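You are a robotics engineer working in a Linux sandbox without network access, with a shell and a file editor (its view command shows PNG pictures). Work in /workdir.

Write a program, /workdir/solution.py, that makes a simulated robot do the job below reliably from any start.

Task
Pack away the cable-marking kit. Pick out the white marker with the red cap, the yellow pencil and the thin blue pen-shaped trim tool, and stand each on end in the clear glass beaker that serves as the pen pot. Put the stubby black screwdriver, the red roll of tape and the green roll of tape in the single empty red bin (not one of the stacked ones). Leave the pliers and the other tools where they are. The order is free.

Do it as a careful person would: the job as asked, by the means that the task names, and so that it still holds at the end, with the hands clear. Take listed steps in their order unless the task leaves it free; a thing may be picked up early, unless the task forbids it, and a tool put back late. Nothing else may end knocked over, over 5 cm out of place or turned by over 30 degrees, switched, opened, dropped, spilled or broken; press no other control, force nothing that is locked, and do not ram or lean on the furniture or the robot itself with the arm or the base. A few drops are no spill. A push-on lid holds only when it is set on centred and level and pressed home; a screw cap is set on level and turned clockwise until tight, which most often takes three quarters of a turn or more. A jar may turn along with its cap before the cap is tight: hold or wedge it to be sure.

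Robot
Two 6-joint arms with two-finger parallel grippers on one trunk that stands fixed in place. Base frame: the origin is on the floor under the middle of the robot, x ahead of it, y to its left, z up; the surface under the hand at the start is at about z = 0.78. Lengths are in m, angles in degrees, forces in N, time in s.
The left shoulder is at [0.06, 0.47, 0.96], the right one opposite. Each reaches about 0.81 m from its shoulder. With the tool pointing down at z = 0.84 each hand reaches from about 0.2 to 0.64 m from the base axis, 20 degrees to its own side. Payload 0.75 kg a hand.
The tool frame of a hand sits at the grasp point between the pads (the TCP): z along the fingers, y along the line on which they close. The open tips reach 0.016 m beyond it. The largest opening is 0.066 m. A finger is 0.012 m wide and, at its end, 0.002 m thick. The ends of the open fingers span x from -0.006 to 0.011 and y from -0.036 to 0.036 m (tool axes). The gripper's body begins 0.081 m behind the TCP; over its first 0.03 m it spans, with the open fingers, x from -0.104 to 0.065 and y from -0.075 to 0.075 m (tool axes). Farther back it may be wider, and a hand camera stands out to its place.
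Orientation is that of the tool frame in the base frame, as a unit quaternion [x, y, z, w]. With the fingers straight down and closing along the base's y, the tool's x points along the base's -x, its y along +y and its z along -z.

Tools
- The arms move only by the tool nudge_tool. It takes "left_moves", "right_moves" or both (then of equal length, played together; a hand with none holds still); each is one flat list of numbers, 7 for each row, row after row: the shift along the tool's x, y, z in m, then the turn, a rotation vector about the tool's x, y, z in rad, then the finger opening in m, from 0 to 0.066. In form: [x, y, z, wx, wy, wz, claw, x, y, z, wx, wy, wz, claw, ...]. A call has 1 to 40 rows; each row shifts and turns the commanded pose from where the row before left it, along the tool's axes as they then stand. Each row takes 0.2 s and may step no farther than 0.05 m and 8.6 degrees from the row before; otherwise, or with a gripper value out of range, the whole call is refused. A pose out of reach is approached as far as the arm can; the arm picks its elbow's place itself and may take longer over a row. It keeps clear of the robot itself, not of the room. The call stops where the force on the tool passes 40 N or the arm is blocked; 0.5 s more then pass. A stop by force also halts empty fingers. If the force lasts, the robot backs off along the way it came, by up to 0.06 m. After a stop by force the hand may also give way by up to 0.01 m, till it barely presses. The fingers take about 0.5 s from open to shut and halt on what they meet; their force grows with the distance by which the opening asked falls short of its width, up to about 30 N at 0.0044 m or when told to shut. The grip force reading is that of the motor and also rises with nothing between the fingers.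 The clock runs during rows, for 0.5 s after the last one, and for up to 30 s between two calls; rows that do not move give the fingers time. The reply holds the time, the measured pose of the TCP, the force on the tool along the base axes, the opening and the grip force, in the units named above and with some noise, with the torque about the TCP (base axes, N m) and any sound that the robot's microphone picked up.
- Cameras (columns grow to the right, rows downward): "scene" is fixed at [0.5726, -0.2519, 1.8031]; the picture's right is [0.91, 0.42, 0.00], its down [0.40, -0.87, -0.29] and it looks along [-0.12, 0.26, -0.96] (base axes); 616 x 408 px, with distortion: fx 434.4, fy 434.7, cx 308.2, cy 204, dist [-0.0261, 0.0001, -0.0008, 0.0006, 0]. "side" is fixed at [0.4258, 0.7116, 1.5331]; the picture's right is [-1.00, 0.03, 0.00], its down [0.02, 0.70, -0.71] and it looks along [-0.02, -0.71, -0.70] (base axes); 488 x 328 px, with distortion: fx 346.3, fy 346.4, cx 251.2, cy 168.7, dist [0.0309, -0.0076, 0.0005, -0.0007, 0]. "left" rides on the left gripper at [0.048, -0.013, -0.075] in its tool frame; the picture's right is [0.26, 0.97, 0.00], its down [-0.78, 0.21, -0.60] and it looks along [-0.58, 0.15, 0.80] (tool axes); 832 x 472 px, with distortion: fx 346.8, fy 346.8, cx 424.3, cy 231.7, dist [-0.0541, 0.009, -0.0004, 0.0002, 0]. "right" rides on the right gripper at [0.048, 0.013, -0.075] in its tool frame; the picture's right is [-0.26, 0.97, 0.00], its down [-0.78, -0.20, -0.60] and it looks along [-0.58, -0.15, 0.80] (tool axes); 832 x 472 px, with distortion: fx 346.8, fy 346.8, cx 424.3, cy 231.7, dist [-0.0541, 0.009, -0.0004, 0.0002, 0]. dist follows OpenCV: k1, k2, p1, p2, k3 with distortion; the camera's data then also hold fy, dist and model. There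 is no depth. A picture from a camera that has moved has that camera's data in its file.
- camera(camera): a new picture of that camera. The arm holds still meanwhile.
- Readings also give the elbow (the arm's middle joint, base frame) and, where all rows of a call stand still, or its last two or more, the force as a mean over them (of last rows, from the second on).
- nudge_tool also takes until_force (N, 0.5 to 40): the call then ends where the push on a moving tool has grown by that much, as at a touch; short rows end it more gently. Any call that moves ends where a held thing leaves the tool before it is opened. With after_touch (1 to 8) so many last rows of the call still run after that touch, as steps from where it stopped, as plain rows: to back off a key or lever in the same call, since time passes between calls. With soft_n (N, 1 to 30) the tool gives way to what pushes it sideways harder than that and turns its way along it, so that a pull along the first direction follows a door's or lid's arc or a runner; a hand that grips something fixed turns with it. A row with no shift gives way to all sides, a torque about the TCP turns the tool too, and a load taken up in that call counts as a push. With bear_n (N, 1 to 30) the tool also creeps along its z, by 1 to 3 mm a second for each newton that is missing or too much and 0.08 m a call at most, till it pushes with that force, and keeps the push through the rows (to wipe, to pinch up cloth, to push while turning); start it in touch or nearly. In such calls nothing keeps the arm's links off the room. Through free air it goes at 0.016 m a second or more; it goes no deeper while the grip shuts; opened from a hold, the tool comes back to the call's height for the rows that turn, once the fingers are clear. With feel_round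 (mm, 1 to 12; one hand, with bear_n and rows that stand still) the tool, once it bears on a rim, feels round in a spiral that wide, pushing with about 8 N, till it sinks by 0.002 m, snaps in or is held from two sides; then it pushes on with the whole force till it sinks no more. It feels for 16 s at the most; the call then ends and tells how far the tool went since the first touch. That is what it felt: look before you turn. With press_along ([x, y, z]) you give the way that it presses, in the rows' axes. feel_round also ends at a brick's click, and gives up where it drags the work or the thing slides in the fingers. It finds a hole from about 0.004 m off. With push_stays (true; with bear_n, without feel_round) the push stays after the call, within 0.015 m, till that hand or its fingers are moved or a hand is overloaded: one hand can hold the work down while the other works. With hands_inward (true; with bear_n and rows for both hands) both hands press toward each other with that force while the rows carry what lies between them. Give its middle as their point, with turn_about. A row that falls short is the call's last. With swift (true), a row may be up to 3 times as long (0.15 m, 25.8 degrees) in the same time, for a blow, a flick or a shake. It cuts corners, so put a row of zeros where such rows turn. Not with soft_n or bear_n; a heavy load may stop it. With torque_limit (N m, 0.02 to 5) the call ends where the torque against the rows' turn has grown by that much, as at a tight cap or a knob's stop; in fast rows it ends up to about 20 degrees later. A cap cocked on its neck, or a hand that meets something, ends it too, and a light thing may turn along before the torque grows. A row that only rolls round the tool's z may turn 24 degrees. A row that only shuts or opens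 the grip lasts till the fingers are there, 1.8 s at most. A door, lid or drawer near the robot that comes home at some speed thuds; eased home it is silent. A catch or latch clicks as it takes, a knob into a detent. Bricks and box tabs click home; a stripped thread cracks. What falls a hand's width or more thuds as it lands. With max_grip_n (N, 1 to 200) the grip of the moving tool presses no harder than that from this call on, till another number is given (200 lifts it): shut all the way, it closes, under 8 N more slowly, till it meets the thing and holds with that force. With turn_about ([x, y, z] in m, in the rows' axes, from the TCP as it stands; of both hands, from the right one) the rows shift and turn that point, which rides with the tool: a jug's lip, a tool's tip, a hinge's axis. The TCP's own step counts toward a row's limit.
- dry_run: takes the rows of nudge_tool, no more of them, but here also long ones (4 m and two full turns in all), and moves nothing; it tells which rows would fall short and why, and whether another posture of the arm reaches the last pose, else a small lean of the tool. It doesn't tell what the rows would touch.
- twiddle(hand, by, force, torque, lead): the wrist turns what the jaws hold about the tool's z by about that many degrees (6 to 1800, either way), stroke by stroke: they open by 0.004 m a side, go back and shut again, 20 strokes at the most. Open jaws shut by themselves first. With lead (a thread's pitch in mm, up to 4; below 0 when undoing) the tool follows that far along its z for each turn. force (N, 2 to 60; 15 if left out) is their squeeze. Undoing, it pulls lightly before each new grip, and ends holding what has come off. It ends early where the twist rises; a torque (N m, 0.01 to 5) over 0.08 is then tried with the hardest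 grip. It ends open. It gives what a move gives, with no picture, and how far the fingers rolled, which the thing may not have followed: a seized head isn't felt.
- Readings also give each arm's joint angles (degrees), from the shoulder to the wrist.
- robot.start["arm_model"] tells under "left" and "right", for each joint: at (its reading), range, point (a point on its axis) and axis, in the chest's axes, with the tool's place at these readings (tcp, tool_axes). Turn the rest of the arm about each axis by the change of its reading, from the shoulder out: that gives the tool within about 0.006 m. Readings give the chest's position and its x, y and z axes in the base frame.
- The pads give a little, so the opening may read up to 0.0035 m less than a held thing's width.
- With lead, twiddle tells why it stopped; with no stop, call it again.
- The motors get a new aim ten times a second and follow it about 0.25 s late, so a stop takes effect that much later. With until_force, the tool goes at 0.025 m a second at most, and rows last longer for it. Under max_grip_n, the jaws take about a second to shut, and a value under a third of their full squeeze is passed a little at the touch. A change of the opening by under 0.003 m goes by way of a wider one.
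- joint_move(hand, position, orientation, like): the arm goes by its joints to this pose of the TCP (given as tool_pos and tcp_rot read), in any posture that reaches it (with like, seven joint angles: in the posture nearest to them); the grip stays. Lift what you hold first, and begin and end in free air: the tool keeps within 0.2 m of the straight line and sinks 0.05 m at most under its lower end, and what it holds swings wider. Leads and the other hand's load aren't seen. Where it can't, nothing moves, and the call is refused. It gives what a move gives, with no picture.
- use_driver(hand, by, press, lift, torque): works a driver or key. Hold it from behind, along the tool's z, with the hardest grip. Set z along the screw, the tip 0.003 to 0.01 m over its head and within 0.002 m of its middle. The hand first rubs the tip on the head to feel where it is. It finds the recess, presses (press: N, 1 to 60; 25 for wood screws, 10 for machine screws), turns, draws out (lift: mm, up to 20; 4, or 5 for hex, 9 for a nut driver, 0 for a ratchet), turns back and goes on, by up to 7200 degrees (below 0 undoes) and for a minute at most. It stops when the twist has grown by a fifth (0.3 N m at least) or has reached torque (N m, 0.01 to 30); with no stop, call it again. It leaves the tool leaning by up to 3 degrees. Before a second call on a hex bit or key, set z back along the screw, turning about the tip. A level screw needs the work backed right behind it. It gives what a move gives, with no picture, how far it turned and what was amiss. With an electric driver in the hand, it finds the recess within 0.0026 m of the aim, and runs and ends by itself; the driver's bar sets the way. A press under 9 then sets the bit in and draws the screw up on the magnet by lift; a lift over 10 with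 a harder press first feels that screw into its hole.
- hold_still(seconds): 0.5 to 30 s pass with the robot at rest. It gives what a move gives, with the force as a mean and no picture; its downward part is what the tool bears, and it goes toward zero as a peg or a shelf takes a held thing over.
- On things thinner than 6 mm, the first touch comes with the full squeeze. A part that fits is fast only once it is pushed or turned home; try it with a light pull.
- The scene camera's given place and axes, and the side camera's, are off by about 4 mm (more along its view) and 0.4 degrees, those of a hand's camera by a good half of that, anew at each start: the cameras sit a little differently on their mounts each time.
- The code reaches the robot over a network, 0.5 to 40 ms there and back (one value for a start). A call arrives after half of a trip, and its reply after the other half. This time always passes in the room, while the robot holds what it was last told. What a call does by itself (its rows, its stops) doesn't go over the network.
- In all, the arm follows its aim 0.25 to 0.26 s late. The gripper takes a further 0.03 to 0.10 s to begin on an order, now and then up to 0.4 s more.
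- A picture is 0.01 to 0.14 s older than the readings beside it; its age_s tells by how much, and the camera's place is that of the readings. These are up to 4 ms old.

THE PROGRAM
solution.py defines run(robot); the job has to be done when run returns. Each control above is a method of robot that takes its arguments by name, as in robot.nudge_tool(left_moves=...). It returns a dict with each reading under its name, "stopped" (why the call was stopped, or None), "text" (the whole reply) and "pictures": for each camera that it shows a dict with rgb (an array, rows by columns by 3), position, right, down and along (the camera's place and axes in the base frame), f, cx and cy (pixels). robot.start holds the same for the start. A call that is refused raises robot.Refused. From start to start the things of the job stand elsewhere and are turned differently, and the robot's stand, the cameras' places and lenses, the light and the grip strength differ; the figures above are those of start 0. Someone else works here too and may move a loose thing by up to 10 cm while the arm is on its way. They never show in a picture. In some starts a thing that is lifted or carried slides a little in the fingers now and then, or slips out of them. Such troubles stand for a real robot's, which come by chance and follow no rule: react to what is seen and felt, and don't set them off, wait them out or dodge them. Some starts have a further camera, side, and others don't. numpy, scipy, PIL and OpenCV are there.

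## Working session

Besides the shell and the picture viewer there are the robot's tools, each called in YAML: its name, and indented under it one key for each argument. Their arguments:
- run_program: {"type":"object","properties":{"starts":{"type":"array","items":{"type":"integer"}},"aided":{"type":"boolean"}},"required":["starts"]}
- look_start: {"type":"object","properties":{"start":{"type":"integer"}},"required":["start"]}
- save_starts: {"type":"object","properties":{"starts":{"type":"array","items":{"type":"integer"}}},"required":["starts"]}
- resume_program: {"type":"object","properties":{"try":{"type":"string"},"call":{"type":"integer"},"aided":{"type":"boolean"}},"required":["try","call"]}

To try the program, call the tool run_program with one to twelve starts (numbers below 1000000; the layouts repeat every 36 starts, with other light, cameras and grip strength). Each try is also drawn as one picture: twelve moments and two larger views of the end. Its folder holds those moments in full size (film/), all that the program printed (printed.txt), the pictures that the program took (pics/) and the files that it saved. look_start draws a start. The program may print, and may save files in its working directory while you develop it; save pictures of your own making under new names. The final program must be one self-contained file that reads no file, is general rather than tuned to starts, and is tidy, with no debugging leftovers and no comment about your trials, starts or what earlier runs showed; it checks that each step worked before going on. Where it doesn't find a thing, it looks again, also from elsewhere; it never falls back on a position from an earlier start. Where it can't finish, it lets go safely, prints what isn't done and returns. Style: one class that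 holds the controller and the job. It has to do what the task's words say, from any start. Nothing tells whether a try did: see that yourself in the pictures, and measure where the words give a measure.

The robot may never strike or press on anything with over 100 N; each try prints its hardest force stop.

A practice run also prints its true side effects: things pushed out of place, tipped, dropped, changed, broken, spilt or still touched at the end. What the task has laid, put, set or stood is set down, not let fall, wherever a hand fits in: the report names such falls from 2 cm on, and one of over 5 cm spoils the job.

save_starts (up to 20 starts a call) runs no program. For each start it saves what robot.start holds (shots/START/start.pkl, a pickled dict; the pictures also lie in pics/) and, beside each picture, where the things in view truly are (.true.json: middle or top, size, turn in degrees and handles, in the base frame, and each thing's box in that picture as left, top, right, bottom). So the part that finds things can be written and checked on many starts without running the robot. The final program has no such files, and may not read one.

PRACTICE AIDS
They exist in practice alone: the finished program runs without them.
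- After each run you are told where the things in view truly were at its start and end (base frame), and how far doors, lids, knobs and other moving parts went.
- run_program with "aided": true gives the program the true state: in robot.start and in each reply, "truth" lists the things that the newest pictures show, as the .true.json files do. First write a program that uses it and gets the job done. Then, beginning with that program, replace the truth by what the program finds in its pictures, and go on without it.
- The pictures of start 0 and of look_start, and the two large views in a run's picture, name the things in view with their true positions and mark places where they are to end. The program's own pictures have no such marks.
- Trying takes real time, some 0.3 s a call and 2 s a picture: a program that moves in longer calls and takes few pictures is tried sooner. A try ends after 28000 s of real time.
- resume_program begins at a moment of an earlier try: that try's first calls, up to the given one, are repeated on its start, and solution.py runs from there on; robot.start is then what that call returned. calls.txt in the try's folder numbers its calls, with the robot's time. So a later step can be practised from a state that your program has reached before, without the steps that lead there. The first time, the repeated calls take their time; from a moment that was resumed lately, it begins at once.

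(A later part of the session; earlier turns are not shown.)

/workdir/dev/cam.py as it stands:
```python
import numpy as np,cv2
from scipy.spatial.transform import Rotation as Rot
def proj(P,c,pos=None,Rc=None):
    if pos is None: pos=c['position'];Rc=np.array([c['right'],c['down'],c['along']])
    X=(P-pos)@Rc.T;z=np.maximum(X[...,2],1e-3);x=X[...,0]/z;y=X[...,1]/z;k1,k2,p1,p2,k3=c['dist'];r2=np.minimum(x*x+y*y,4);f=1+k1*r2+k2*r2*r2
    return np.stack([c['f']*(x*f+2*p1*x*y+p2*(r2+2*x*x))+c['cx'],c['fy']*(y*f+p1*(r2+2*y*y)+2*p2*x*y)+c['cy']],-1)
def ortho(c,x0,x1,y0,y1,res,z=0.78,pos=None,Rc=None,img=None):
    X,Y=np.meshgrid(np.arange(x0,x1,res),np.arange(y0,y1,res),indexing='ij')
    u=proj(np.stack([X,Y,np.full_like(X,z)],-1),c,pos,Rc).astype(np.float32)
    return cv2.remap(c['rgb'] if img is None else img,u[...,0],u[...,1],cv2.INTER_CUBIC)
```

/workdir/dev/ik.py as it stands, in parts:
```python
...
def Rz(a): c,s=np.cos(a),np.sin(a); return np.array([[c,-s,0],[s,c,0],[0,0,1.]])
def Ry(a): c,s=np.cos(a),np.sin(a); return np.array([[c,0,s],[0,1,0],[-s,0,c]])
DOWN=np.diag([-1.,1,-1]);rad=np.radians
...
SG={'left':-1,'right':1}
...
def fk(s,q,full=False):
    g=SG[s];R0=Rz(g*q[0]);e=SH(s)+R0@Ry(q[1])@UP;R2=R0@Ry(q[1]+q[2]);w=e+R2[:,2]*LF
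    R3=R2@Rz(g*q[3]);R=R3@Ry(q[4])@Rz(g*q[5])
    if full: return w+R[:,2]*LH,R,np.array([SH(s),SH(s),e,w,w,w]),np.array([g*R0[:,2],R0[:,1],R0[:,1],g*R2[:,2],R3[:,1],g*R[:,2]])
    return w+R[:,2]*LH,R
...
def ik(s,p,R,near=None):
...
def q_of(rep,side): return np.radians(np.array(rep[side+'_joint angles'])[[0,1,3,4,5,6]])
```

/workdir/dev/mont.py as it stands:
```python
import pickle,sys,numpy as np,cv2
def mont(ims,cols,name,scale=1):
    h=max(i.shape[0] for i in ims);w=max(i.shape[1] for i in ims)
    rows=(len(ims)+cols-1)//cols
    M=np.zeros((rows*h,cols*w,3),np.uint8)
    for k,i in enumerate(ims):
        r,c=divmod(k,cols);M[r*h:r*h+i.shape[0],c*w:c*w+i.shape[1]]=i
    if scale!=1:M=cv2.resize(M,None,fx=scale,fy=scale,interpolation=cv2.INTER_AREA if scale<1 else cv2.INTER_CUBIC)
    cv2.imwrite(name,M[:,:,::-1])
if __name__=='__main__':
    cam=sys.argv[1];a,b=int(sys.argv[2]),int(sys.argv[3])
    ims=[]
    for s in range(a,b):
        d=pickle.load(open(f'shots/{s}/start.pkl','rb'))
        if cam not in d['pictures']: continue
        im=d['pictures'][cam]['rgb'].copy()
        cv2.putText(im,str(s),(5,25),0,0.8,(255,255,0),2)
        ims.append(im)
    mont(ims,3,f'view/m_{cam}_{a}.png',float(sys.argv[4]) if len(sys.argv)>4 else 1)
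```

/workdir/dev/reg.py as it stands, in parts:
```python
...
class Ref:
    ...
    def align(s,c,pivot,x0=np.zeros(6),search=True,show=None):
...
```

```bash
cd /workdir; cat > dev/t3.py <<'E'
import pickle,sys,time
from reg import *
np.set_printoptions(precision=1,suppress=True,linewidth=200)
for run in sys.argv[1:]:
    L=pickle.load(open(run+'/log.pkl','rb'))
    ref=Ref([r for k,r,c in L if k=='cam' and c=='scene'][0]['pictures']['scene'])
    last=L[0][1];out=[]
    for k,r,c in L:
        if k=='move': last=r
        if k=='cam' and c in('left','right'):
            t=time.time();o=ref.align(r['pictures'][c],np.array(last[c+'_tool_pos']))
            if o:
                print(c,np.array(last[c+'_joint angles']),o[0][:3]*1000,np.degrees(o[0][3:]),'ncc %.2f'%o[1],o[2],o[3][:3]*1000,'%.1fs'%(time.time()-t))
                p=dict(r['pictures'][c]);p.pop('rgb');out.append((c,last,p,o))
    pickle.dump(out,open(run+'/reg.pkl','wb'))
E
python3 dev/t3.py runs/004_start1 runs/004_start8 runs/004_start21 runs/003_start0 | head -66
```

```text
left [32.9 10.6  0.  97.  -7.7 66.6 23.5] [ 7.  -3.6 -2.5] [ 3.6 -1.  -4.5] ncc 0.86 29440 [0.4 1.  1. ] 1.6s
left [ 44.6  28.1   0.   63.3   1.2  81.6 -17.5] [ 6.9 -3.4 -5.3] [ 3.1 -1.9 -3.7] ncc 0.85 40288 [0.4 0.8 0.7] 2.6s
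left [ 64.7  28.1   0.   73.3 -10.8  80.2  12.5] [12.1 -1.9 -2.8] [ 2.8 -1.9 -4.3] ncc 0.83 25101 [0.5 1.3 1.3] 1.5s
left [ 47.4  -1.    0.  106.3  -5.   68.7  -1.9] [ 9.9 -3.1 -4.6] [ 3.3 -2.  -4.4] ncc 0.86 39344 [0.5 1.  1. ] 1.9s
left [  16.    10.6    0.    98.    21.3   57.5 -126.9] [ 2.7 -7.6 -6.6] [ 3.1 -0.4 -4.7] ncc 0.87 27898 [0.6 0.9 0.7] 1.3s
left [19.7 15.2  0.  87.1 -8.6 77.5 40.4] [ 5.9 -4.4 -1.6] [ 3.5  0.  -4.4] ncc 0.90 30053 [0.4 1.2 0.9] 1.6s
left [ 24.   36.1   0.   54.5 -11.5  76.  -31.8] [ 6.2 -7.2 -0.8] [ 3.8 -0.1 -3.4] ncc 0.86 22275 [1.  0.9 0.7] 2.2s
left [ 23.1  17.1   0.   91.5   0.   73.2 -73.4] [ 5.9 -5.2 -2.9] [ 2.8 -0.1 -4.5] ncc 0.86 31870 [0.4 0.7 0.5] 1.4s
left [60.4 16.6  0.  88.8 -6.6 70.4 74. ] [ 9.7 -0.7 -4.3] [ 3.3 -2.5 -4.5] ncc 0.82 36594 [0.5 0.8 0.9] 1.9s
left [ 23.7  12.4   0.   98.1 -18.9  68.8  14.3] [ 7.6 -4.7  0. ] [ 3.5  0.  -4.5] ncc 0.84 24080 [0.4 1.  1.1] 1.0s
left [23.3 37.6  0.  50.6 13.5 89.1 -3.6] [ 4.7 -5.4 -5.1] [ 3.2 -1.1 -3.2] ncc 0.86 35565 [0.5 0.7 0.7] 2.0s
right [  8.6  31.2   0.   65.2   9.9  70.3 -62.6] [ 3.1 -1.3 -4.6] [-1.8  0.8  1.5] ncc 0.88 21825 [0.8 1.3 0.9] 1.4s
right [ 35.5  -6.1   0.  118.5  -6.4  34.8  91. ] [ 7.5 -5.8 -4.5] [-2.5  0.1  1.4] ncc 0.89 41125 [0.4 0.6 0.5] 1.9s
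right [ 58.2  44.2   0.   37.6  -0.4  92.9 -15.8] [ 7.6 -6.4 -3. ] [-1.9 -0.6  0.6] ncc 0.86 42094 [0.4 0.7 0.7] 2.3s
right [ 43.    2.1   0.  111.8  20.6  61.1   1.5] [ 6.1 -5.9 -5.3] [-1.6 -0.2  2.3] ncc 0.79 24792 [0.4 1.2 1.1] 1.6s
right [ 13.8 -13.8   0.  121.8  20.   75.8 -33.2] [ 4.1 -3.1 -4.1] [-1.5  0.5  2. ] ncc 0.89 39815 [0.4 1.  0.9] 1.5s
right [ 22.4  26.4   0.   71.7  -8.   56.  -57.5] [ 2.4 -3.1 -4.2] [-2.1  0.9  1.1] ncc 0.89 22514 [0.8 1.2 0.8] 1.5s
right [ 32.6  27.4   0.   67.2 -15.4  78.7  95.8] [ 6.  -7.4 -1.7] [-2.4  0.4  1. ] ncc 0.89 30484 [0.7 0.9 0.5] 1.7s
right [ 21.8   9.3   0.  100.7  14.6  56.4 -96.3] [ 2.2 -1.5 -4.4] [-2.   0.4  1.9] ncc 0.88 26927 [0.5 1.1 0.5] 1.4s
right [ 20.8  17.1   0.   82.3   2.2  68.7 -13.1] [ 5.1 -3.2 -3.6] [-2.2  0.6  1.9] ncc 0.90 32036 [0.5 1.2 1. ] 2.0s
right [ 59.1  45.1   0.   39.2  15.8  92.9 -34.8] [ 6.3 -6.  -3.6] [-1.7 -0.6  1.4] ncc 0.85 27061 [0.8 1.  1.2] 1.1s
right [ 36.3   8.9   0.  100.6   0.   60.  -75. ] [ 4.1 -5.  -3.8] [-1.8  0.2  1.7] ncc 0.84 24258 [0.4 0.9 0.6] 1.4s
left [13.1 21.9  0.  74.1  2.  78.8 17.4] [-6.6 -0.6  3.2] [-2.7 -1.6 -1.5] ncc 0.89 39449 [0.3 0.7 0.7] 2.0s
left [51.5 25.7  0.  72.4 -5.2 70.7 20.2] [-13.7  -3.1   3.1] [-3.   0.1 -1.6] ncc 0.84 26127 [0.6 1.  0.9] 1.9s
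left [  30.    16.2    0.    84.5    8.4   73.2 -104.9] [-4.3 -1.1  4.6] [-3.2 -1.5 -1. ] ncc 0.87 19813 [0.9 1.2 1.3] 1.9s
left [32.9 19.4  0.  77.8 -4.8 76.4 56.4] [-10.1  -4.1   3.1] [-3.1 -0.5 -1.7] ncc 0.87 41615 [0.4 0.7 0.6] 2.4s
left [ 44.4  41.4   0.   48.2   0.9  79.2 -65.5] [-7.9 -1.5  4.4] [-3.2 -0.5 -1.6] ncc 0.90 20581 [0.8 1.1 1.1] 1.4s
left [ 27.8  15.6   0.   90.9   3.3  70.7 -98.5] [-3.8 -0.5  3.7] [-3.1 -1.3 -1. ] ncc 0.87 22264 [1. 1. 1.] 1.5s
left [30.7 20.9  0.  81.5  3.3 71.7 35.3] [-9.3 -3.2  4.1] [-3.1 -0.9 -1.2] ncc 0.86 31067 [0.4 1.1 0.8] 1.9s
left [55.3 19.6  0.  80.5 -1.1 80.5 11. ] [-14.5  -2.3   3.1] [-3.4  0.5 -1.5] ncc 0.88 33435 [0.4 1.1 1.2] 2.0s
left [ 27.   11.7   0.  101.1  12.9  54.7  37.5] [-7.3 -2.1  5.8] [-2.6 -1.5 -0.5] ncc 0.85 25979 [0.5 0.9 0.9] 1.4s
left [44.4 32.6  0.  61.3 18.4 81.2 -4.1] [-10.3  -2.    6.7] [-3.5 -0.5 -0.8] ncc 0.88 26325 [0.9 1.1 1.3] 1.8s
left [ 27.7  22.8   0.   77.5  10.7  73.3 -26. ] [-6.9  0.1  4.6] [-3.  -1.5 -0.9] ncc 0.81 22446 [0.5 1.  0.8] 2.0s
right [43.4 23.3  0.  78.3 -2.9 71.7 27.2] [-10.    2.8   5.4] [ 0.4 -1.2 -0.6] ncc 0.89 34620 [0.3 1.  0.8] 1.7s
right [ 41.   -9.9   0.  122.6  -9.4  43.7 -53.3] [-12.6  -0.7   5.8] [ 0.6 -1.1 -0.2] ncc 0.86 21510 [0.7 1.8 1.7] 1.1s
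right [41.6 50.8  0.  35.3 25.7 81.7 20.6] [-8.3  2.4  5.7] [ 0.1 -0.9 -1.3] ncc 0.86 26532 [0.5 0.9 0.9] 1.6s
right [ 32.1 -15.3   0.  121.8 -10.3  64.  121.3] [-9.   2.8  6.9] [ 0.1 -1.  -0.5] ncc 0.93 16218 [0.7 3.  1.9] 1.1s
right [ 56.5   9.1   0.  100.   -8.1  69.2   0.2] [-12.4   4.1   4.6] [ 0.8 -1.3 -0.4] ncc 0.88 32055 [0.5 1.3 1.3] 1.2s
right [ 22.3  -3.1   0.  110.4  10.5  69.1   7.1] [-11.1   0.2   4.5] [-0.3 -1.3 -0.7] ncc 0.90 43364 [0.3 0.8 0.8] 1.9s
right [ 12.6  34.3   0.   63.6  18.5  75.6 -10.5] [-9.6 -2.9  3.6] [-0.5 -1.1 -1. ] ncc 0.87 21620 [0.4 1.4 1.4] 1.4s
right [30.5 29.   0.  70.5  7.3 71.4 26.7] [-9.   1.6  4.8] [-0.2 -1.3 -0.8] ncc 0.89 32907 [0.3 0.8 0.7] 1.9s
right [ 46.3  21.7   0.   89.9 -10.   41.8 -65.6] [-10.7   0.3   5.1] [ 1.  -1.  -0.3] ncc 0.88 14379 [1.5 1.5 1.5] 0.7s
right [ 32.1   7.3   0.  102.2  28.7  53.1  21.6] [-9.9  1.   5.6] [-0.2 -1.  -1. ] ncc 0.86 34871 [0.3 1.  0.8] 1.9s
right [  36.6   40.4    0.    48.2   13.3   84.6 -122.5] [-6.1 -1.2  4.4] [ 0.2 -0.9 -0.9] ncc 0.88 24115 [0.9 1.  1.1] 1.5s
left [ 22.4  36.1   0.   55.    0.7  77.1 -80.4] [-6.4 -2.4  3. ] [ 4.6 -5.6 -9.3] ncc 0.90 27620 [0.8 0.9 0.6] 2.8s
left [ 40.4  48.8   0.   34.2 -12.1  93.8  44.8] [-8.9 -9.3  4.1] [ 2.2 -4.3 -9.8] ncc 0.85 24702 [0.7 1.2 1.1] 2.6s
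left [ 40.6  47.6   0.   37.5   2.   84.1 -35. ] [-10.4  -6.    0.9] [ 1.9 -6.6 -8.9] ncc 0.83 22924 [0.6 1.1 0.6] 2.7s
left [32.3 17.8  0.  85.1  8.1 90.  39.9] [-6.7 -5.2 -4.7] [-0.1 -5.5 -9.5] ncc 0.88 37280 [0.4 0.8 0.8] 3.1s
left [ 21.7   7.5   0.  102.1   2.5  83.6  92.2] [-3.  -0.2 -2.2] [  0.8  -4.9 -10.4] ncc 0.89 17122 [1.3 1.6 1.9] 1.2s
left [ 59.8  43.4   0.   39.3 -13.1  93.4  73.3] [-12.3 -14.6   2.9] [ 1.  -5.1 -9.5] ncc 0.86 36632 [0.5 0.9 0.9] 3.0s
left [ 58.9  11.4   0.   91.9  -3.4  71.7 -48.9] [-10.6  -8.6   1. ] [ -0.1  -5.7 -10.4] ncc 0.88 14397 [0.8 2.6 2.6] 1.8s
left [ 41.7  14.3   0.   92.8  -7.   67.9 -18.7] [-3.1  5.1 -1.1] [ -1.6  -4.  -11.6] ncc 0.54 28746 [0.7 1.4 1.4] 3.5s
left [66.4 43.   0.  44.7  0.7 89.1 73.2] [-13.7 -13.7  -1.8] [-1.5 -5.9 -9.2] ncc 0.83 15941 [0.6 1.9 1.3] 2.6s
left [64.  51.9  0.  26.4 -1.5 98.  27.5] [-15.1 -11.7   0.6] [-1.2 -5.6 -9. ] ncc 0.87 17667 [0.6 2.  2.3] 2.7s
left [55.1 34.8  0.  61.9 -2.5 85.8 57.7] [-10.6 -13.1  -0.8] [ -0.4  -5.1 -10. ] ncc 0.84 32361 [0.4 1.  1.1] 2.3s
right [ 32.4  33.2   0.   57.6  12.9  84.  -28.4] [-6.8 -1.7  2.5] [-0.7  1.8  1.2] ncc 0.87 33316 [0.4 1.  0.7] 1.9s
right [ 13.1  28.3   0.   69.1   1.3  84.2 -32.1] [-7.5  0.7  2.9] [-0.1  2.3  0.7] ncc 0.87 41167 [0.3 0.8 0.8] 2.5s
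right [ 24.3   7.5   0.  100.5  -3.1  67.4 -26.6] [-7.9 -1.   2.4] [-0.6  2.3  0.5] ncc 0.89 34640 [0.4 1.  1.1] 2.3s
right [ 30.1  32.7   0.   58.4   3.5  86.2 -88.1] [-6.1 -4.2  2.9] [-0.7  1.8  0.8] ncc 0.90 26359 [0.6 1.1 1. ] 2.7s
right [21.1 19.6  0.  87.8 -5.8 70.  26.8] [-6.5  1.2  1.8] [-0.4  2.5  0.4] ncc 0.88 37399 [0.4 0.7 0.7] 1.6s
right [ 41.8  50.8   0.   31.1 -15.2  91.6  28. ] [-5.8 -0.3  0.2] [-1.3  2.2  0.1] ncc 0.87 29935 [0.3 1.2 1. ] 1.4s
right [ 48.7   6.8   0.  102.7  -2.9  71.4  34.8] [-5.6  0.3  1.5] [-1.5  2.   0.3] ncc 0.87 13286 [0.8 2.1 1.1] 2.5s
right [ 35.4  46.9   0.   35.   -0.5  99.1 -13. ] [-6.6 -1.9  2.7] [-1.   2.2  0.8] ncc 0.86 34967 [0.4 0.9 0.6] 2.2s
right [  22.   -20.3    0.   128.5    8.7   62.9 -105.7] [ 13.  -12.7 -37.1] [ 2.3 -1.   4.1] ncc 0.78 5984 [1.7 5.2 4.6] 1.3s
right [30.7 13.6  0.  87.4 -0.8 78.9 20.8] [-6.5  0.7  3.2] [-0.7  2.4  0.6] ncc 0.89 50578 [0.3 0.7 0.6] 2.1s
right [ 22.1  -8.4   0.  118.5  15.   71.6  -7.2] [-8.   1.4  3.4] [-0.1  2.   1.1] ncc 0.86 21145 [0.6 1.6 1.5] 1.7sException ignored on flushing sys.stdout:
BrokenPipeError: [Errno 32] Broken pipe
```

```bash
cd /workdir; cat > dev/t4.py <<'E'
import pickle,sys
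from ik import *
from scipy.optimize import least_squares
np.set_printoptions(precision=1,suppress=True,linewidth=220,floatmode='fixed')
def grav(s,q):
    p,R,P,A=fk(s,q,True)
    coms=[(P[1]+0.65*(P[2]-P[1]),0.8,2),(P[2]+0.5*(P[3]-P[2]),0.74,3),(P[3]+R[:,2]*0.1-R[:,0]*0.015,0.9,6)]
    return np.array([sum(m*9.8*np.cross(c-P[j],[0,0,-1.])@A[j] for c,m,n in coms if j<n) for j in range(6)])
if __name__=='__main__':
  for mode in ('const','joint','joint+sag','joint+sag+const'):
   print(mode)
   for run in sys.argv[1:]:
    D=[d for d in pickle.load(open(run+'/reg.pkl','rb')) if d[3][1]>0.79]
    def res(x,raw=False):
        out=[];rr=[]
        for s,last,c,o in D:
            k=0 if s=='left' else 1;y=x[7+k*21:7+k*21+21];q=q_of(last,s)
            p0,R0=fk(s,q);dq=np.zeros(6)
            if 'joint' in mode: dq=dq+y[:6]
            if 'sag' in mode: dq[[1,2,4]]+=grav(s,q)[[1,2,4]]*y[12:15]
            p1,R1=fk(s,q+dq)
            if 'const' in mode: p1=p1+y[15:18];R1=Rot.from_rotvec(y[18:21]).as_matrix()@R1
            Rc=np.array([c['right'],c['down'],c['along']]).T
            cp=p1+R1@(R0.T@(c['position']-p0)+y[6:9]);cR=R1@Rot.from_rotvec(y[9:12]).as_matrix()@R0.T@Rc
            Rs=Rot.from_rotvec(x[3:6]).as_matrix();c0=np.array([.45,0,.78]);cp=c0+x[:3]+(1+x[6])*Rs@(cp-c0);cR=Rs@cR
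            # compare at TCP
            t=Rc.T@(p0-c['position'])
            e=np.r_[(cp+cR@t)-(o[4]+o[5].T@t),Rot.from_matrix(cR@o[5]).as_rotvec()]
            rr.append(e);out+=list(e/np.r_[[.001]*3,[.004]*3])
        if raw:return np.array(rr)
        pri=np.r_[[.007,.007,.001,.001,.001,.007,.005],np.tile(np.r_[[.07]*6,[.002]*3,[.004]*3,[.005,.005,.02],[.01]*3,[.1]*3],2)]
        return np.r_[out,x/pri]
    f=least_squares(res,np.zeros(49),x_scale=.01);e=res(f.x,True)
    print(run,'rms mm',np.sqrt((e[:,:3]**2).mean(0))*1e3,'deg',np.degrees(np.sqrt((e[:,3:]**2).mean(0))), 'scene',f.x[:3]*1e3)
    for k in(0,1):
        y=f.x[7+k*21:]
        if mode!='const':print('      off',np.degrees(y[:6]),'mount',y[6:9]*1e3,np.degrees(y[9:12]),'sag',np.degrees(y[12:15])*10,'const',y[15:18]*1e3,np.degrees(y[18:21]))
E
python3 dev/t3.py runs/004_start21 runs/003_start0 >/dev/null; python3 dev/t4.py runs/004_start1 runs/004_start8 runs/004_start21 runs/003_start0
```

```text
const
runs/004_start1 rms mm [1.2 0.9 1.4] deg [0.2 0.7 0.5] scene [ 2.3 -2.3  0.0]
runs/004_start8 rms mm [1.2 0.7 1.1] deg [0.3 0.5 0.3] scene [-3.7 -0.5 -0.0]
runs/004_start21 rms mm [1.4 2.4 1.9] deg [1.2 0.4 0.4] scene [-2.8 -1.9 -0.1]
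runs/003_start0 rms mm [2.0 2.6 2.1] deg [1.0 0.8 1.0] scene [1.0 1.5 0.1]
joint
runs/004_start1 rms mm [0.6 0.6 0.7] deg [0.1 0.2 0.2] scene [ 8.7 -5.2  0.6]
      off [ 1.1 -0.1  0.7 -3.1  0.6 -2.4] mount [0.2 0.6 0.4] [-0.1 -0.3  0.0] sag [-0.0 -0.0 -0.0] const [0.0 0.0 0.0] [-0.0  0.0 -0.0]
      off [ 0.6  0.1  0.0 -1.6  1.3 -0.7] mount [-1.6  0.4  0.9] [ 0.0 -0.1 -0.0] sag [0.0 0.0 0.0] const [0.0 0.0 0.0] [0.0 0.0 0.0]
runs/004_start8 rms mm [0.2 0.4 0.4] deg [0.1 0.1 0.1] scene [-12.1   2.9  -0.0]
      off [-0.5 -0.2  0.0  2.5 -2.3 -2.2] mount [2.5 0.1 0.4] [-0.1  0.1 -0.0] sag [ 0.0 -0.0  0.0] const [ 0.0 -0.0  0.0] [-0.0  0.0 -0.0]
      off [-0.1 -0.0 -0.0 -0.6 -1.0  0.4] mount [ 1.3  1.7 -2.2] [ 0.1 -0.1 -0.0] sag [0.0 0.0 0.0] const [0.0 0.0 0.0] [0.0 0.0 0.0]
runs/004_start21 rms mm [0.4 0.7 0.7] deg [0.1 0.1 0.1] scene [-8.6  9.8  0.5]
      off [ 2.6  0.3 -0.2 -4.2 -4.0 -7.8] mount [ 1.3 -1.6  0.1] [0.2 0.1 0.0] sag [ 0.0  0.0 -0.0] const [-0.0  0.0  0.0] [ 0.0 -0.0  0.0]
      off [-1.4  0.2 -0.3  0.5  2.3 -0.9] mount [ 0.8  2.4 -1.5] [ 0.1  0.2 -0.0] sag [0.0 0.0 0.0] const [0.0 0.0 0.0] [0.0 0.0 0.0]
runs/003_start0 rms mm [0.4 1.7 1.1] deg [0.3 0.1 0.3] scene [ 9.8  1.3 -0.8]
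      off [-1.7 -0.3 -0.2  5.6  3.3 -0.9] mount [-1.6  0.4  3.6] [ 0.1  0.3 -0.0] sag [0.0 0.0 0.0] const [0.0 0.0 0.0] [0.0 0.0 0.0]
      off [0.0 0.0 0.0 0.0 0.0 0.0] mount [0.0 0.0 0.0] [0.0 0.0 0.0] sag [0.0 0.0 0.0] const [0.0 0.0 0.0] [0.0 0.0 0.0]
joint+sag
runs/004_start1 rms mm [0.6 0.6 0.7] deg [0.1 0.2 0.2] scene [ 8.5 -5.1  0.8]
      off [ 1.1  0.2  0.6 -3.1  0.6 -2.4] mount [0.2 0.7 0.2] [-0.1 -0.3  0.0] sag [-0.3 -0.1 -1.0] const [-0.0  0.0  0.0] [ 0.0 -0.0  0.0]
      off [ 0.6  0.1  0.3 -1.6  1.2 -0.7] mount [-1.5  0.4  1.1] [-0.0 -0.1 -0.0] sag [-0.0 -0.7  4.4] const [0.0 0.0 0.0] [0.0 0.0 0.0]
runs/004_start8 rms mm [0.2 0.4 0.4] deg [0.1 0.1 0.1] scene [-12.0   3.0  -0.0]
      off [-0.5 -0.1 -0.3  2.5 -2.3 -2.1] mount [2.5 0.0 0.4] [-0.1  0.1 -0.0] sag [-0.0  0.8  0.6] const [-0.0 -0.0  0.0] [ 0.0  0.0 -0.0]
      off [-0.1 -0.1 -0.1 -0.6 -1.0  0.4] mount [ 1.3  1.7 -2.1] [ 0.1 -0.1 -0.0] sag [ 0.1  0.4 -0.1] const [0.0 0.0 0.0] [0.0 0.0 0.0]
runs/004_start21 rms mm [0.4 0.7 0.7] deg [0.1 0.1 0.1] scene [-8.7  9.6  0.5]
      off [ 2.6  0.2 -0.3 -4.2 -4.0 -7.8] mount [ 1.3 -1.6  0.2] [0.2 0.1 0.0] sag [0.0 0.4 1.2] const [ 0.0 -0.0 -0.0] [0.0 0.0 0.0]
      off [-1.3  0.3  0.0  0.5  2.3 -0.9] mount [ 0.7  2.4 -1.6] [ 0.1  0.2 -0.0] sag [-0.1 -1.0  0.4] const [0.0 0.0 0.0] [0.0 0.0 0.0]
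runs/003_start0 rms mm [0.3 1.7 1.0] deg [0.3 0.1 0.3] scene [ 9.3  1.6 -0.7]
      off [-1.7 -0.2  0.3  5.6  3.4 -0.9] mount [-1.5  0.4  4.2] [ 0.1  0.3 -0.0] sag [-0.0 -2.0  5.8] const [0.0 0.0 0.0] [0.0 0.0 0.0]
      off [0.0 0.0 0.0 0.0 0.0 0.0] mount [0.0 0.0 0.0] [0.0 0.0 0.0] sag [0.0 0.0 0.0] const [0.0 0.0 0.0] [0.0 0.0 0.0]
joint+sag+const
runs/004_start1 rms mm [0.5 0.5 0.6] deg [0.1 0.1 0.2] scene [ 4.4 -2.4 -0.0]
      off [ 1.0 -0.1  0.8 -2.8  0.5 -2.4] mount [0.4 0.8 0.7] [-0.0 -0.3 -0.0] sag [-0.2  0.5  0.0] const [ 5.8 -4.6  1.3] [ 0.3 -0.3 -0.3]
      off [ 0.3 -0.4  0.1 -1.5  1.2 -0.7] mount [-1.4  0.5  1.2] [ 0.0 -0.1 -0.0] sag [0.2 0.1 3.4] const [ 3.2 -0.3 -1.7] [-0.2  0.2  0.1]
runs/004_start8 rms mm [0.3 0.3 0.4] deg [0.0 0.1 0.1] scene [-6.1  1.9  0.0]
      off [-0.2 -0.1 -0.4  2.2 -2.1 -1.9] mount [ 2.4  0.0 -0.0] [-0.1  0.1 -0.0] sag [-0.0  0.7 -0.0] const [-4.8  2.4 -0.6] [-0.3  0.1 -0.0]
      off [-0.3  0.0 -0.1 -0.6 -1.2  0.6] mount [ 1.3  1.8 -1.4] [ 0.1 -0.1 -0.0] sag [-0.0  0.1  0.9] const [-7.9  1.4  1.1] [-0.1  0.1  0.3]
runs/004_start21 rms mm [0.2 0.6 0.7] deg [0.1 0.1 0.1] scene [-4.6  1.5 -0.0]
      off [ 1.4 -0.0 -0.6 -4.0 -3.9 -7.5] mount [ 1.2 -1.4 -0.1] [0.2 0.0 0.0] sag [0.2 1.1 0.1] const [-13.2   0.0  -1.9] [ 0.4  0.0 -0.5]
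      off [-0.5  0.2 -0.0  0.4  2.2 -1.3] mount [ 1.0  2.2 -1.0] [ 0.0  0.2 -0.0] sag [-0.1 -0.7 -0.2] const [3.7 3.1 0.8] [ 0.0  0.2 -0.3]
runs/003_start0 rms mm [0.4 1.4 1.0] deg [0.3 0.1 0.3] scene [ 3.7  0.3 -0.1]
      off [-1.5 -1.3  0.1  5.1  4.3 -1.4] mount [-1.4  0.3  3.0] [0.0 0.3 0.0] sag [ 0.6 -2.3  5.3] const [ 7.5  0.6 -8.9] [-0.5  0.4  0.8]
      off [0.0 0.0 0.0 0.0 0.0 0.0] mount [0.0 0.0 0.0] [0.0 0.0 0.0] sag [0.0 0.0 0.0] const [0.0 0.0 0.0] [0.0 0.0 0.0]
```

```bash
cd /workdir; cat > dev/t5.py <<'E'
import pickle,sys
from ik import *
from t4 import grav
np.set_printoptions(precision=3,suppress=True,linewidth=220,floatmode='fixed')
for run in sys.argv[1:]:
  L=pickle.load(open(run+'/log.pkl','rb'))
  for s in('left','right'):
    rows=[];prev=None;bad=False
    for k,r,c in L:
        if k!='move':continue
        qm=q_of(r,s);qc=ik(s,*c[s],near=qm)
        qm=ik(s,np.array(r[s+'_tool_pos']),Rot.from_quat(r[s+'_tcp_rot']).as_matrix(),near=qm)
        if prev is not None and abs(qc-prev[0]).max()>.1 and abs(qm-qc).max()<.07:
            # direction at the end of the cartesian path
            p=c[s][0]+(prev[1]-c[s][0])*.12;R=c[s][1]@Rot.from_rotvec(Rot.from_matrix(c[s][1].T@prev[2]).as_rotvec()*.12).as_matrix()
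            qb=ik(s,p,R,near=qm)
            rows.append(np.r_[np.degrees(qm-qc),np.degrees(qc-qb),grav(s,qc),np.degrees(qc-prev[0])])
        prev=(qc,*c[s])
    A=np.array(rows)
    if len(A)<5:continue
    print(run,s,len(A))
    for j in range(6):
        m=(abs(A[:,6+j])>.4)&(A[:,6+j]*A[:,18+j]>0);d=np.sign(A[m,6+j]);t=A[m,12+j]
        X=np.c_[np.ones(m.sum()),d,t,d*abs(t)] if j in(1,2) else np.c_[np.ones(m.sum()),d]
        if j==1:X=X[:,1:]
        if j==2:X=X[:,:2]
        w=np.linalg.lstsq(X,A[m,j],rcond=None)[0];print('   ',j,m.sum(),w,'rms %.2f'%np.std(X@w-A[m,j]),'tau',t.min().round(1),t.max().round(1))
E
python3 dev/t5.py runs/004_start1 runs/004_start8 runs/004_start21
python3 - <<'E'
import pickle,sys,cv2,numpy as np
sys.path.insert(0,'dev')
from mont import mont
ims=[]
for s in (0,8):
    d=pickle.load(open(f'shots/{s}/start.pkl','rb'))
    l=d['pictures']['left']['rgb'];r=d['pictures']['right']['rgb']
    for im,(x,y) in((l,(240,110)),(l,(490,170)),(r,(250,170)),(r,(510,110))):
        c=im[y:y+110,x:x+110].astype(np.float32);c=255*(c/255)**0.5
        ims.append(cv2.resize(c.astype(np.uint8),None,fx=4,fy=4,interpolation=cv2.INTER_CUBIC))
mont(ims,4,'view/tips.png')
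E
```

```text
runs/004_start1 left 12
    0 8 [-0.146 -0.153] rms 0.17 tau 0.0 0.0
    1 10 [-0.839  0.168 -0.048] rms 0.41 tau 0.9 8.8
    2 10 [ 0.193 -0.390] rms 0.22 tau 3.6 4.1
    3 10 [ 0.139 -0.271] rms 0.33 tau -0.4 0.3
    4 7 [-0.010 -0.076] rms 0.15 tau 0.1 0.2
    5 10 [-0.014 -0.173] rms 0.19 tau -0.1 0.0
runs/004_start1 right 12
    0 8 [ 0.052 -0.170] rms 0.18 tau 0.0 0.0
    1 10 [-0.708  0.162 -0.024] rms 0.38 tau 0.9 9.2
    2 10 [ 0.176 -0.248] rms 0.42 tau 3.7 4.2
    3 8 [0.040 0.001] rms 0.29 tau -0.3 0.2
    4 10 [ 0.203 -0.122] rms 0.24 tau 0.1 0.5
    5 12 [ 0.084 -0.076] rms 0.25 tau -0.1 0.1
runs/004_start8 left 12
    0 10 [ 0.057 -0.171] rms 0.11 tau 0.0 0.0
    1 9 [-0.845  0.169 -0.049] rms 0.32 tau 0.9 9.1
    2 11 [ 0.226 -0.397] rms 0.27 tau 3.7 4.0
    3 8 [-0.187 -0.249] rms 0.17 tau -0.3 0.2
    4 8 [ 0.083 -0.214] rms 0.18 tau 0.1 0.3
    5 10 [-0.052 -0.252] rms 0.26 tau -0.0 0.0
runs/004_start8 right 12
    0 11 [ 0.064 -0.218] rms 0.24 tau 0.0 0.0
    1 11 [-0.719  0.161 -0.063] rms 0.32 tau 0.9 9.7
    2 10 [ 0.271 -0.528] rms 0.29 tau 3.7 4.0
    3 8 [-0.096 -0.315] rms 0.14 tau -0.3 0.3
    4 7 [ 0.096 -0.318] rms 0.28 tau 0.0 0.5
    5 11 [ 0.125 -0.254] rms 0.30 tau -0.1 0.1
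runs/004_start21 left 9
    0 6 [ 0.009 -0.287] rms 0.12 tau 0.0 0.0
    1 8 [-0.758  0.190 -0.080] rms 0.34 tau 0.9 9.6
    2 8 [ 0.013 -0.228] rms 0.73 tau 3.8 3.9
    3 4 [ 0.155 -0.171] rms 0.15 tau -0.1 0.3
    4 5 [ 0.267 -0.056] rms 0.43 tau 0.1 0.2
    5 9 [-0.086 -0.212] rms 0.20 tau -0.0 0.0
runs/004_start21 right 12
    0 11 [-0.076 -0.065] rms 0.17 tau 0.0 0.0
    1 11 [-0.646  0.174 -0.054] rms 0.24 tau 0.9 9.6
    2 10 [ 0.298 -0.392] rms 0.55 tau 3.7 3.9
    3 10 [ 0.138 -0.191] rms 0.21 tau -0.3 0.3
    4 7 [ 0.056 -0.178] rms 0.44 tau 0.1 0.2
    5 10 [ 0.046 -0.141] rms 0.16 tau -0.0 0.0
```

View /workdir/view/tips.png

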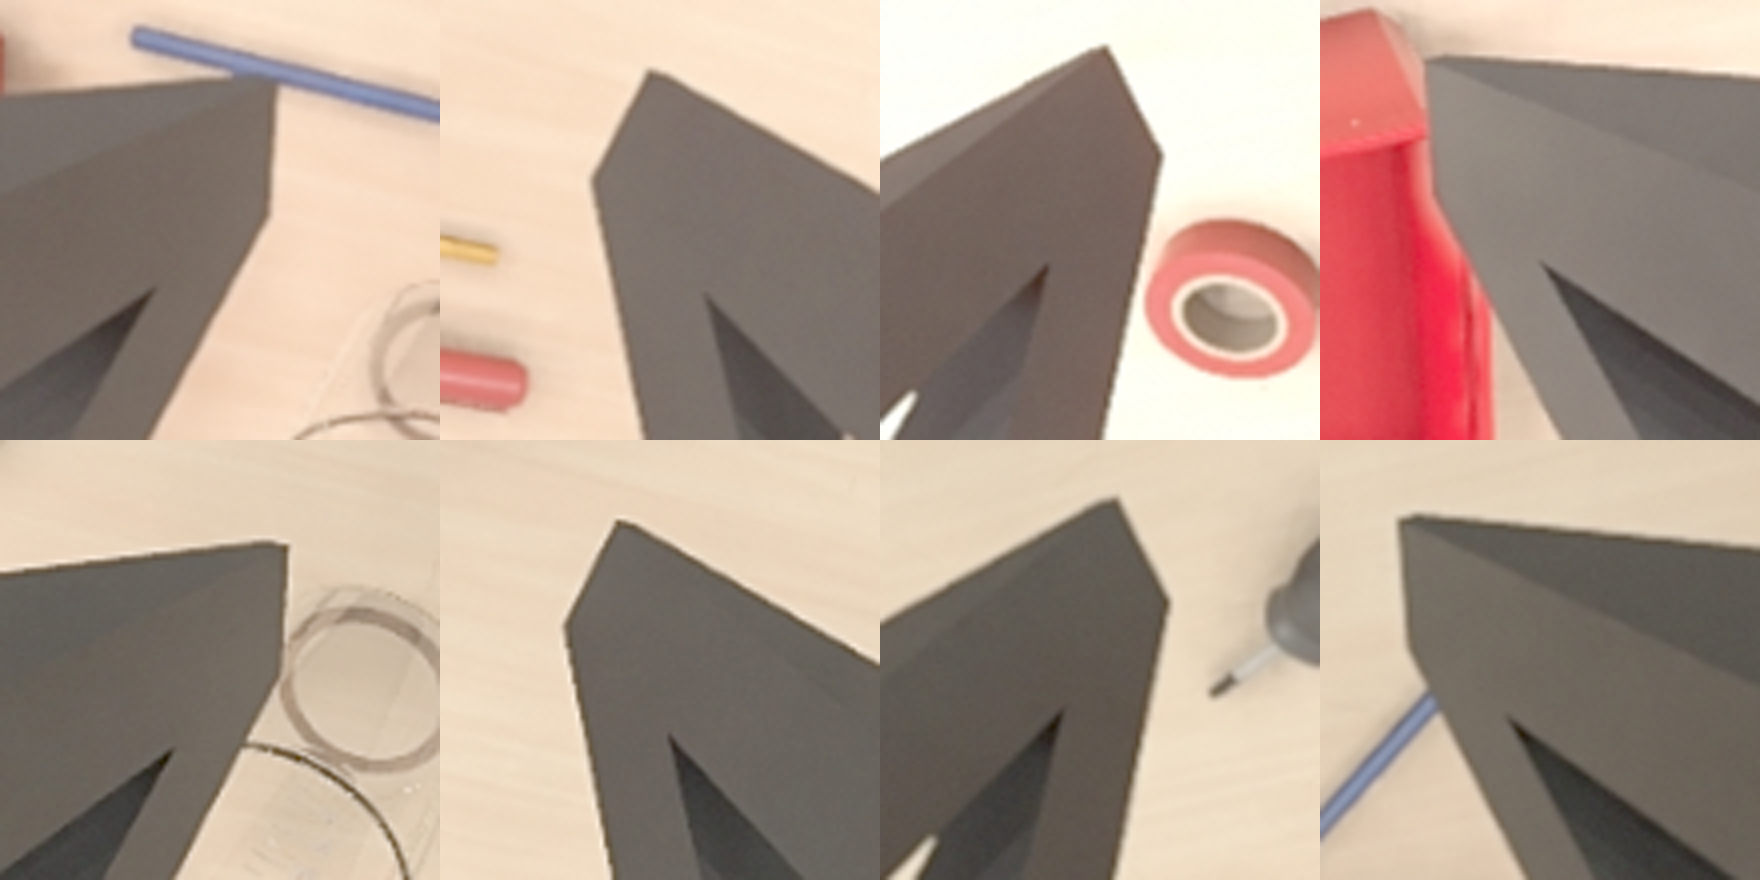

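```bash
cd /workdir; cat dev/ik.py > solution.py; cat >> solution.py <<'E'
def run(robot):
    log=[('start',robot.start,None)]
    S=('left','right');Q={};G={}
    def go(s,qs,g=0.066,still=1):
        rows=[];p0,R0=fk(s,Q[s])
        for q in qs:
            n=int(max(1,np.ceil(max(abs(q-Q[s])/np.array([.06,.06,.07,.12,.1,.12])))))
            while 1:
                rr=[];pa,Ra=p0,R0
                for i in range(1,n+1):
                    p,R=fk(s,Q[s]+(q-Q[s])*i/n);rr.append([*(Ra.T@(p-pa)),*Rot.from_matrix(Ra.T@R).as_rotvec(),g]);pa,Ra=p,R
                a=np.array(rr)
                if np.linalg.norm(a[:,:3],axis=1).max()<.045 and np.linalg.norm(a[:,3:6],axis=1).max()<.145:break
                n+=1
            rows+=rr;Q[s]=q;p0,R0=pa,Ra
        rows+=[[0,0,0,0,0,0,g]]*still
        for i in range(0,len(rows),40):
            r=robot.nudge_tool(**{s+'_moves':[float(x) for x in np.ravel(rows[i:i+40])]})
        print(s,len(rows),r['time_s'],r['stopped'],np.degrees(Q[s]).round(1),np.degrees(q_of(r,s)-Q[s]).round(1),r[s+'_force']);log.append(('move',r,{s:fk(s,Q[s]) for s in Q}))
    def to(s,p,R,**k): go(s,[ik(s,np.array(p),R,near=Q[s])],**k)
    def cam(c):
        r=robot.camera(camera=c);log.append(('cam',r,c))
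    def ori(az,tilt,roll=0): return Rz(rad(az))@Ry(-rad(tilt))@DOWN@Rz(rad(roll))
    for s in S:
        p=np.array([0.22,-0.45*SG[s],1.05]);Q[s]=ik(s,p,DOWN);q=np.degrees(Q[s])
        r=robot.joint_move(hand=s,position=list(p),orientation=[0,1,0,0],like=[q[0],q[1],0,*q[2:]]);print(r['time_s'],r['stopped'])
    log.append(('move',r,{s:fk(s,Q[s]) for s in Q}))
    cam('scene')
    # bin (0.59,-0.043) yaw 3
    for p,R in [([.52,-.12,.97],ori(45,10,0)),([.58,-.1,.93],ori(45,25,-45)),([.54,-.03,.96],ori(45,20,90)),([.59,-.02,.93],ori(45,30,135)),([.43,-.19,.88],ori(45,0,0)),([.43,-.19,.88],ori(45,0,-90)),([.55,-.28,.88],ori(20,0,0)),([.58,-.28,.86],ori(20,0,0))]:
        to('right',p,R);cam('right')
    to('right',[.4,-.3,1.0],ori(40,0))
    for p,R in [([.45,.15,.98],ori(-40,0)),([.45,.15,.98],ori(-40,20,90)),([.45,.3,.9],ori(-40,0,-60))]:
        to('left',p,R);cam('left')
    to('left',[.42,.08,1.0],ori(-45,0),g=0.03)
    to('left',[.42,.08,.93],ori(-45,0),g=0.03);cam('left')
    to('right',[.32,-.04,1.0],ori(48,50));cam('right')
    to('left',[.42,.08,.93],ori(45,0),g=0.03);cam('left');cam('right')
    to('left',[.42,.08,1.03],ori(-45,0),g=0.007)
    az=np.degrees(np.arctan2(.08-.47,.42-.06))
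    to('right',[.33,-.08,1.05],ori(48,35))
    to('left',[.42,.08,1.0],ori(az,75),g=0.007);cam('left');cam('right');cam('scene');cam('side')
    to('left',[.42,.08,.9],ori(az,75),g=0.007);cam('left');cam('right');cam('scene');cam('side')
    to('left',[.42,.08,1.0],ori(az,75),g=0.007)
    for t in (50,40,30,20):
        to('left',[.42,.08,1.0],ori(az,t),g=0.007)
    to('left',[.42,.08,1.0],ori(az+10,75),g=0.007)
    to('left',[.42,.08,1.0],ori(az-20,0),g=0.007)
    pickle.dump(log,open('log.pkl','wb'))
E
```

```text
(no output)
```

run_program:
  starts: [8]

```text
start 8: the program crashed; ended at 11 s after 7 calls; force stops 0; side effects: none; picture: runs/005_start8/film.png
truly, at the start (base frame, m): marker pen middle [0.587, 0.233, 0.789], turned 91.0 degrees; lab beaker middle [0.496, 0.14, 0.827], turned 80.0 degrees; pencil middle [0.426, 0.327, 0.783], turned -161.0 degrees; trim tool middle [0.472, 0.001, 0.783], turned -137.0 degrees; stubby screwdriver middle [0.441, -0.193, 0.796], turned -62.0 degrees; stacking parts bin middle [0.59, -0.043, 0.82], turned 3.0 degrees; insulating tape middle [0.592, -0.28, 0.789], turned 123.0 degrees; insulating tape middle [0.72, 0.253, 0.789], turned 179.0 degrees
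truly, at the end (base frame, m): marker pen middle [0.587, 0.233, 0.789], turned 91.0 degrees; lab beaker middle [0.496, 0.14, 0.827], turned 80.0 degrees; pencil middle [0.426, 0.327, 0.783], turned -161.0 degrees; trim tool middle [0.472, 0.001, 0.783], turned -137.0 degrees; stubby screwdriver middle [0.441, -0.193, 0.796], turned -62.0 degrees; stacking parts bin middle [0.59, -0.043, 0.82], turned 3.0 degrees; insulating tape middle [0.592, -0.28, 0.789], turned 123.0 degrees; insulating tape middle [0.72, 0.253, 0.789], turned 179.0 degrees; nine volt battery middle [0.71, -0.12, 0.804], turned -102.0 degrees; power resistor middle [0.69, -0.25, 0.785], turned -75.0 degrees; cross screwdriver middle [0.78, 0.01, 0.795], turned -28.0 degrees; blackened fuse middle [0.67, -0.35, 0.783], turned 10.0 degrees; lithium cell middle [0.847, -0.183, 0.794], turned -86.0 degrees; pliers middle [0.773, 0.128, 0.788], turned 18.0 degrees; lithium cell middle [0.849, -0.208, 0.794], turned -86.0 degrees; cell tray middle [0.85, -0.22, 0.788], turned -86.0 degrees
1.6 None
3.5 None
right 25 9.1 None [36.8 41.9 43.8  1.4 84.5 -8.2] [ 0.   0.   1.3 -0.   0.   0.1] [-19.8, -16.2, -4.0]
right 9 11.4 None [ 34.   45.5  47.8   5.2  62.3 -57.4] [ 0.2  0.4  0.  -0.3  0.3  0.3] [1.3, 0.6, 5.6]
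Traceback (most recent call last):
  File "solution.py", line 56, in run
    to('right',p,R);cam('right')
    ~~^^^^^^^^^^^^^
  File "solution.py", line 45, in to
    def to(s,p,R,**k): go(s,[ik(s,np.array(p),R,near=Q[s])],**k)
                       ~~^^^^^^^^^^^^^^^^^^^^^^^^^^^^^^^^^^^^^^^
  File "solution.py", line 32, in go
    n=int(max(1,np.ceil(max(abs(q-Q[s])/np.array([.06,.06,.07,.12,.1,.12])))))
                                ~^~~~~
TypeError: unsupported operand type(s) for -: 'NoneType' and 'float'
```

```bash
cd /workdir; sed -i 's/\[.54,-.03,.96\],ori(45,20,90)/[.52,-.05,.96],ori(45,25,90)/; s/\[.59,-.02,.93\],ori(45,30,135)/[.55,-.04,.94],ori(45,35,135)/' solution.py
cat > dev/fake.py <<'E'
import runpy,pickle,os
d=pickle.load(open('shots/8/start.pkl','rb'))
class R:
    start=d
    def __getattr__(s,n): return lambda **k:d
f=runpy.run_path('solution.py')['run'];os.chdir('/tmp');f(R())
E
python3 dev/fake.py | cut -c1-70
```

```text
0.0 None
0.0 None
right 25 0.0 None [36.8 41.9 43.8  1.4 84.5 -8.2] [ 24.3 -21.2  17.8  
right 9 0.0 None [ 34.   45.5  47.8   5.2  62.3 -57.4] [ 27.1 -24.8  1
right 22 0.0 None [42.  40.1 51.9  1.4 63.1 86.6] [ 19.1 -19.4   9.7  
right 8 0.0 None [ 40.5  40.8  57.8   3.6  46.6 128.8] [ 20.6 -20.1   
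right 21 0.0 None [37.1 27.  86.7  0.  66.3 -7.9] [ 24.   -6.3 -25.1  
right 15 0.0 None [ 37.1  27.   86.7   0.   66.3 -97.9] [ 24.   -6.3 -
right 16 0.0 None [21.2 39.  65.6  0.  75.4  1.2] [ 39.9 -18.3  -4.   
right 4 0.0 None [20.1 47.  54.8  0.  78.2  0.1] [ 41.  -26.3   6.8   
right 14 0.0 None [ 26.6   4.9  95.5   0.   79.6 -13.4] [ 34.5  15.8 -
left 22 0.0 None [39.4 30.7 60.7 -0.  88.5 -0.6] [ -0.1 -28.4  26.2   
left 15 0.0 None [ 39.3  16.6  85.5   0.3  57.9 -90.8] [  0.  -14.3   
left 21 0.0 None [23.6 18.7 95.9 -0.  65.3 43.6] [ 15.7 -16.4  -9.    
left 15 0.0 None [47.3 38.6 43.3 -0.  98.1  2.3] [ -8.  -36.3  43.6   
left 5 0.0 None [47.3 38.2 57.5 -0.  84.4  2.3] [ -8.  -35.9  29.4   0
right 12 0.0 None [ 63.5   4.2 110.7 -37.   19.9  45.5] [ -2.4  16.5 -
left 15 0.0 None [47.3 38.2 57.5 -0.  84.4 92.3] [ -8.  -35.9  29.4   
left 15 0.0 None [ 47.3  41.2  32.6  -0.  106.1   2.3] [ -8.  -38.9  5
right 6 0.0 None [57.6  0.9 97.8 -7.5 46.9 13.1] [  3.5  19.8 -36.2   
left 24 0.0 None [ 47.3   9.7 120.6  -0.  -25.3  -0. ] [ -8.   -7.4 -3
left 6 0.0 None [ 47.3  24.9 123.4  -0.  -43.3  -0. ] [ -8.  -22.6 -36
left 6 0.0 None [ 47.3   9.7 120.6  -0.  -25.3  -0. ] [ -8.   -7.4 -33
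left 9 0.0 None [ 47.3   8.4 105.1  -0.   16.5   0. ] [ -8.   -6.1 -18
left 4 0.0 None [47.3 11.1 96.4 -0.  32.6  0. ] [-8.  -8.8 -9.5  0.  5
left 4 0.0 None [47.3 15.4 86.2 -0.  48.4  0. ] [ -8.  -13.1   0.7   0
left 4 0.0 None [47.3 21.2 74.6 -0.  64.2  0. ] [ -8.  -18.9  12.3   0
left 18 0.0 None [ 52.9  10.3 119.6  33.1 -28.5 -25.7] [-13.6  -8.  -3
left 24 0.0 None [ 47.3  38.6  43.3  -0.   98.1 -20. ] [ -8.  -36.3  4
```

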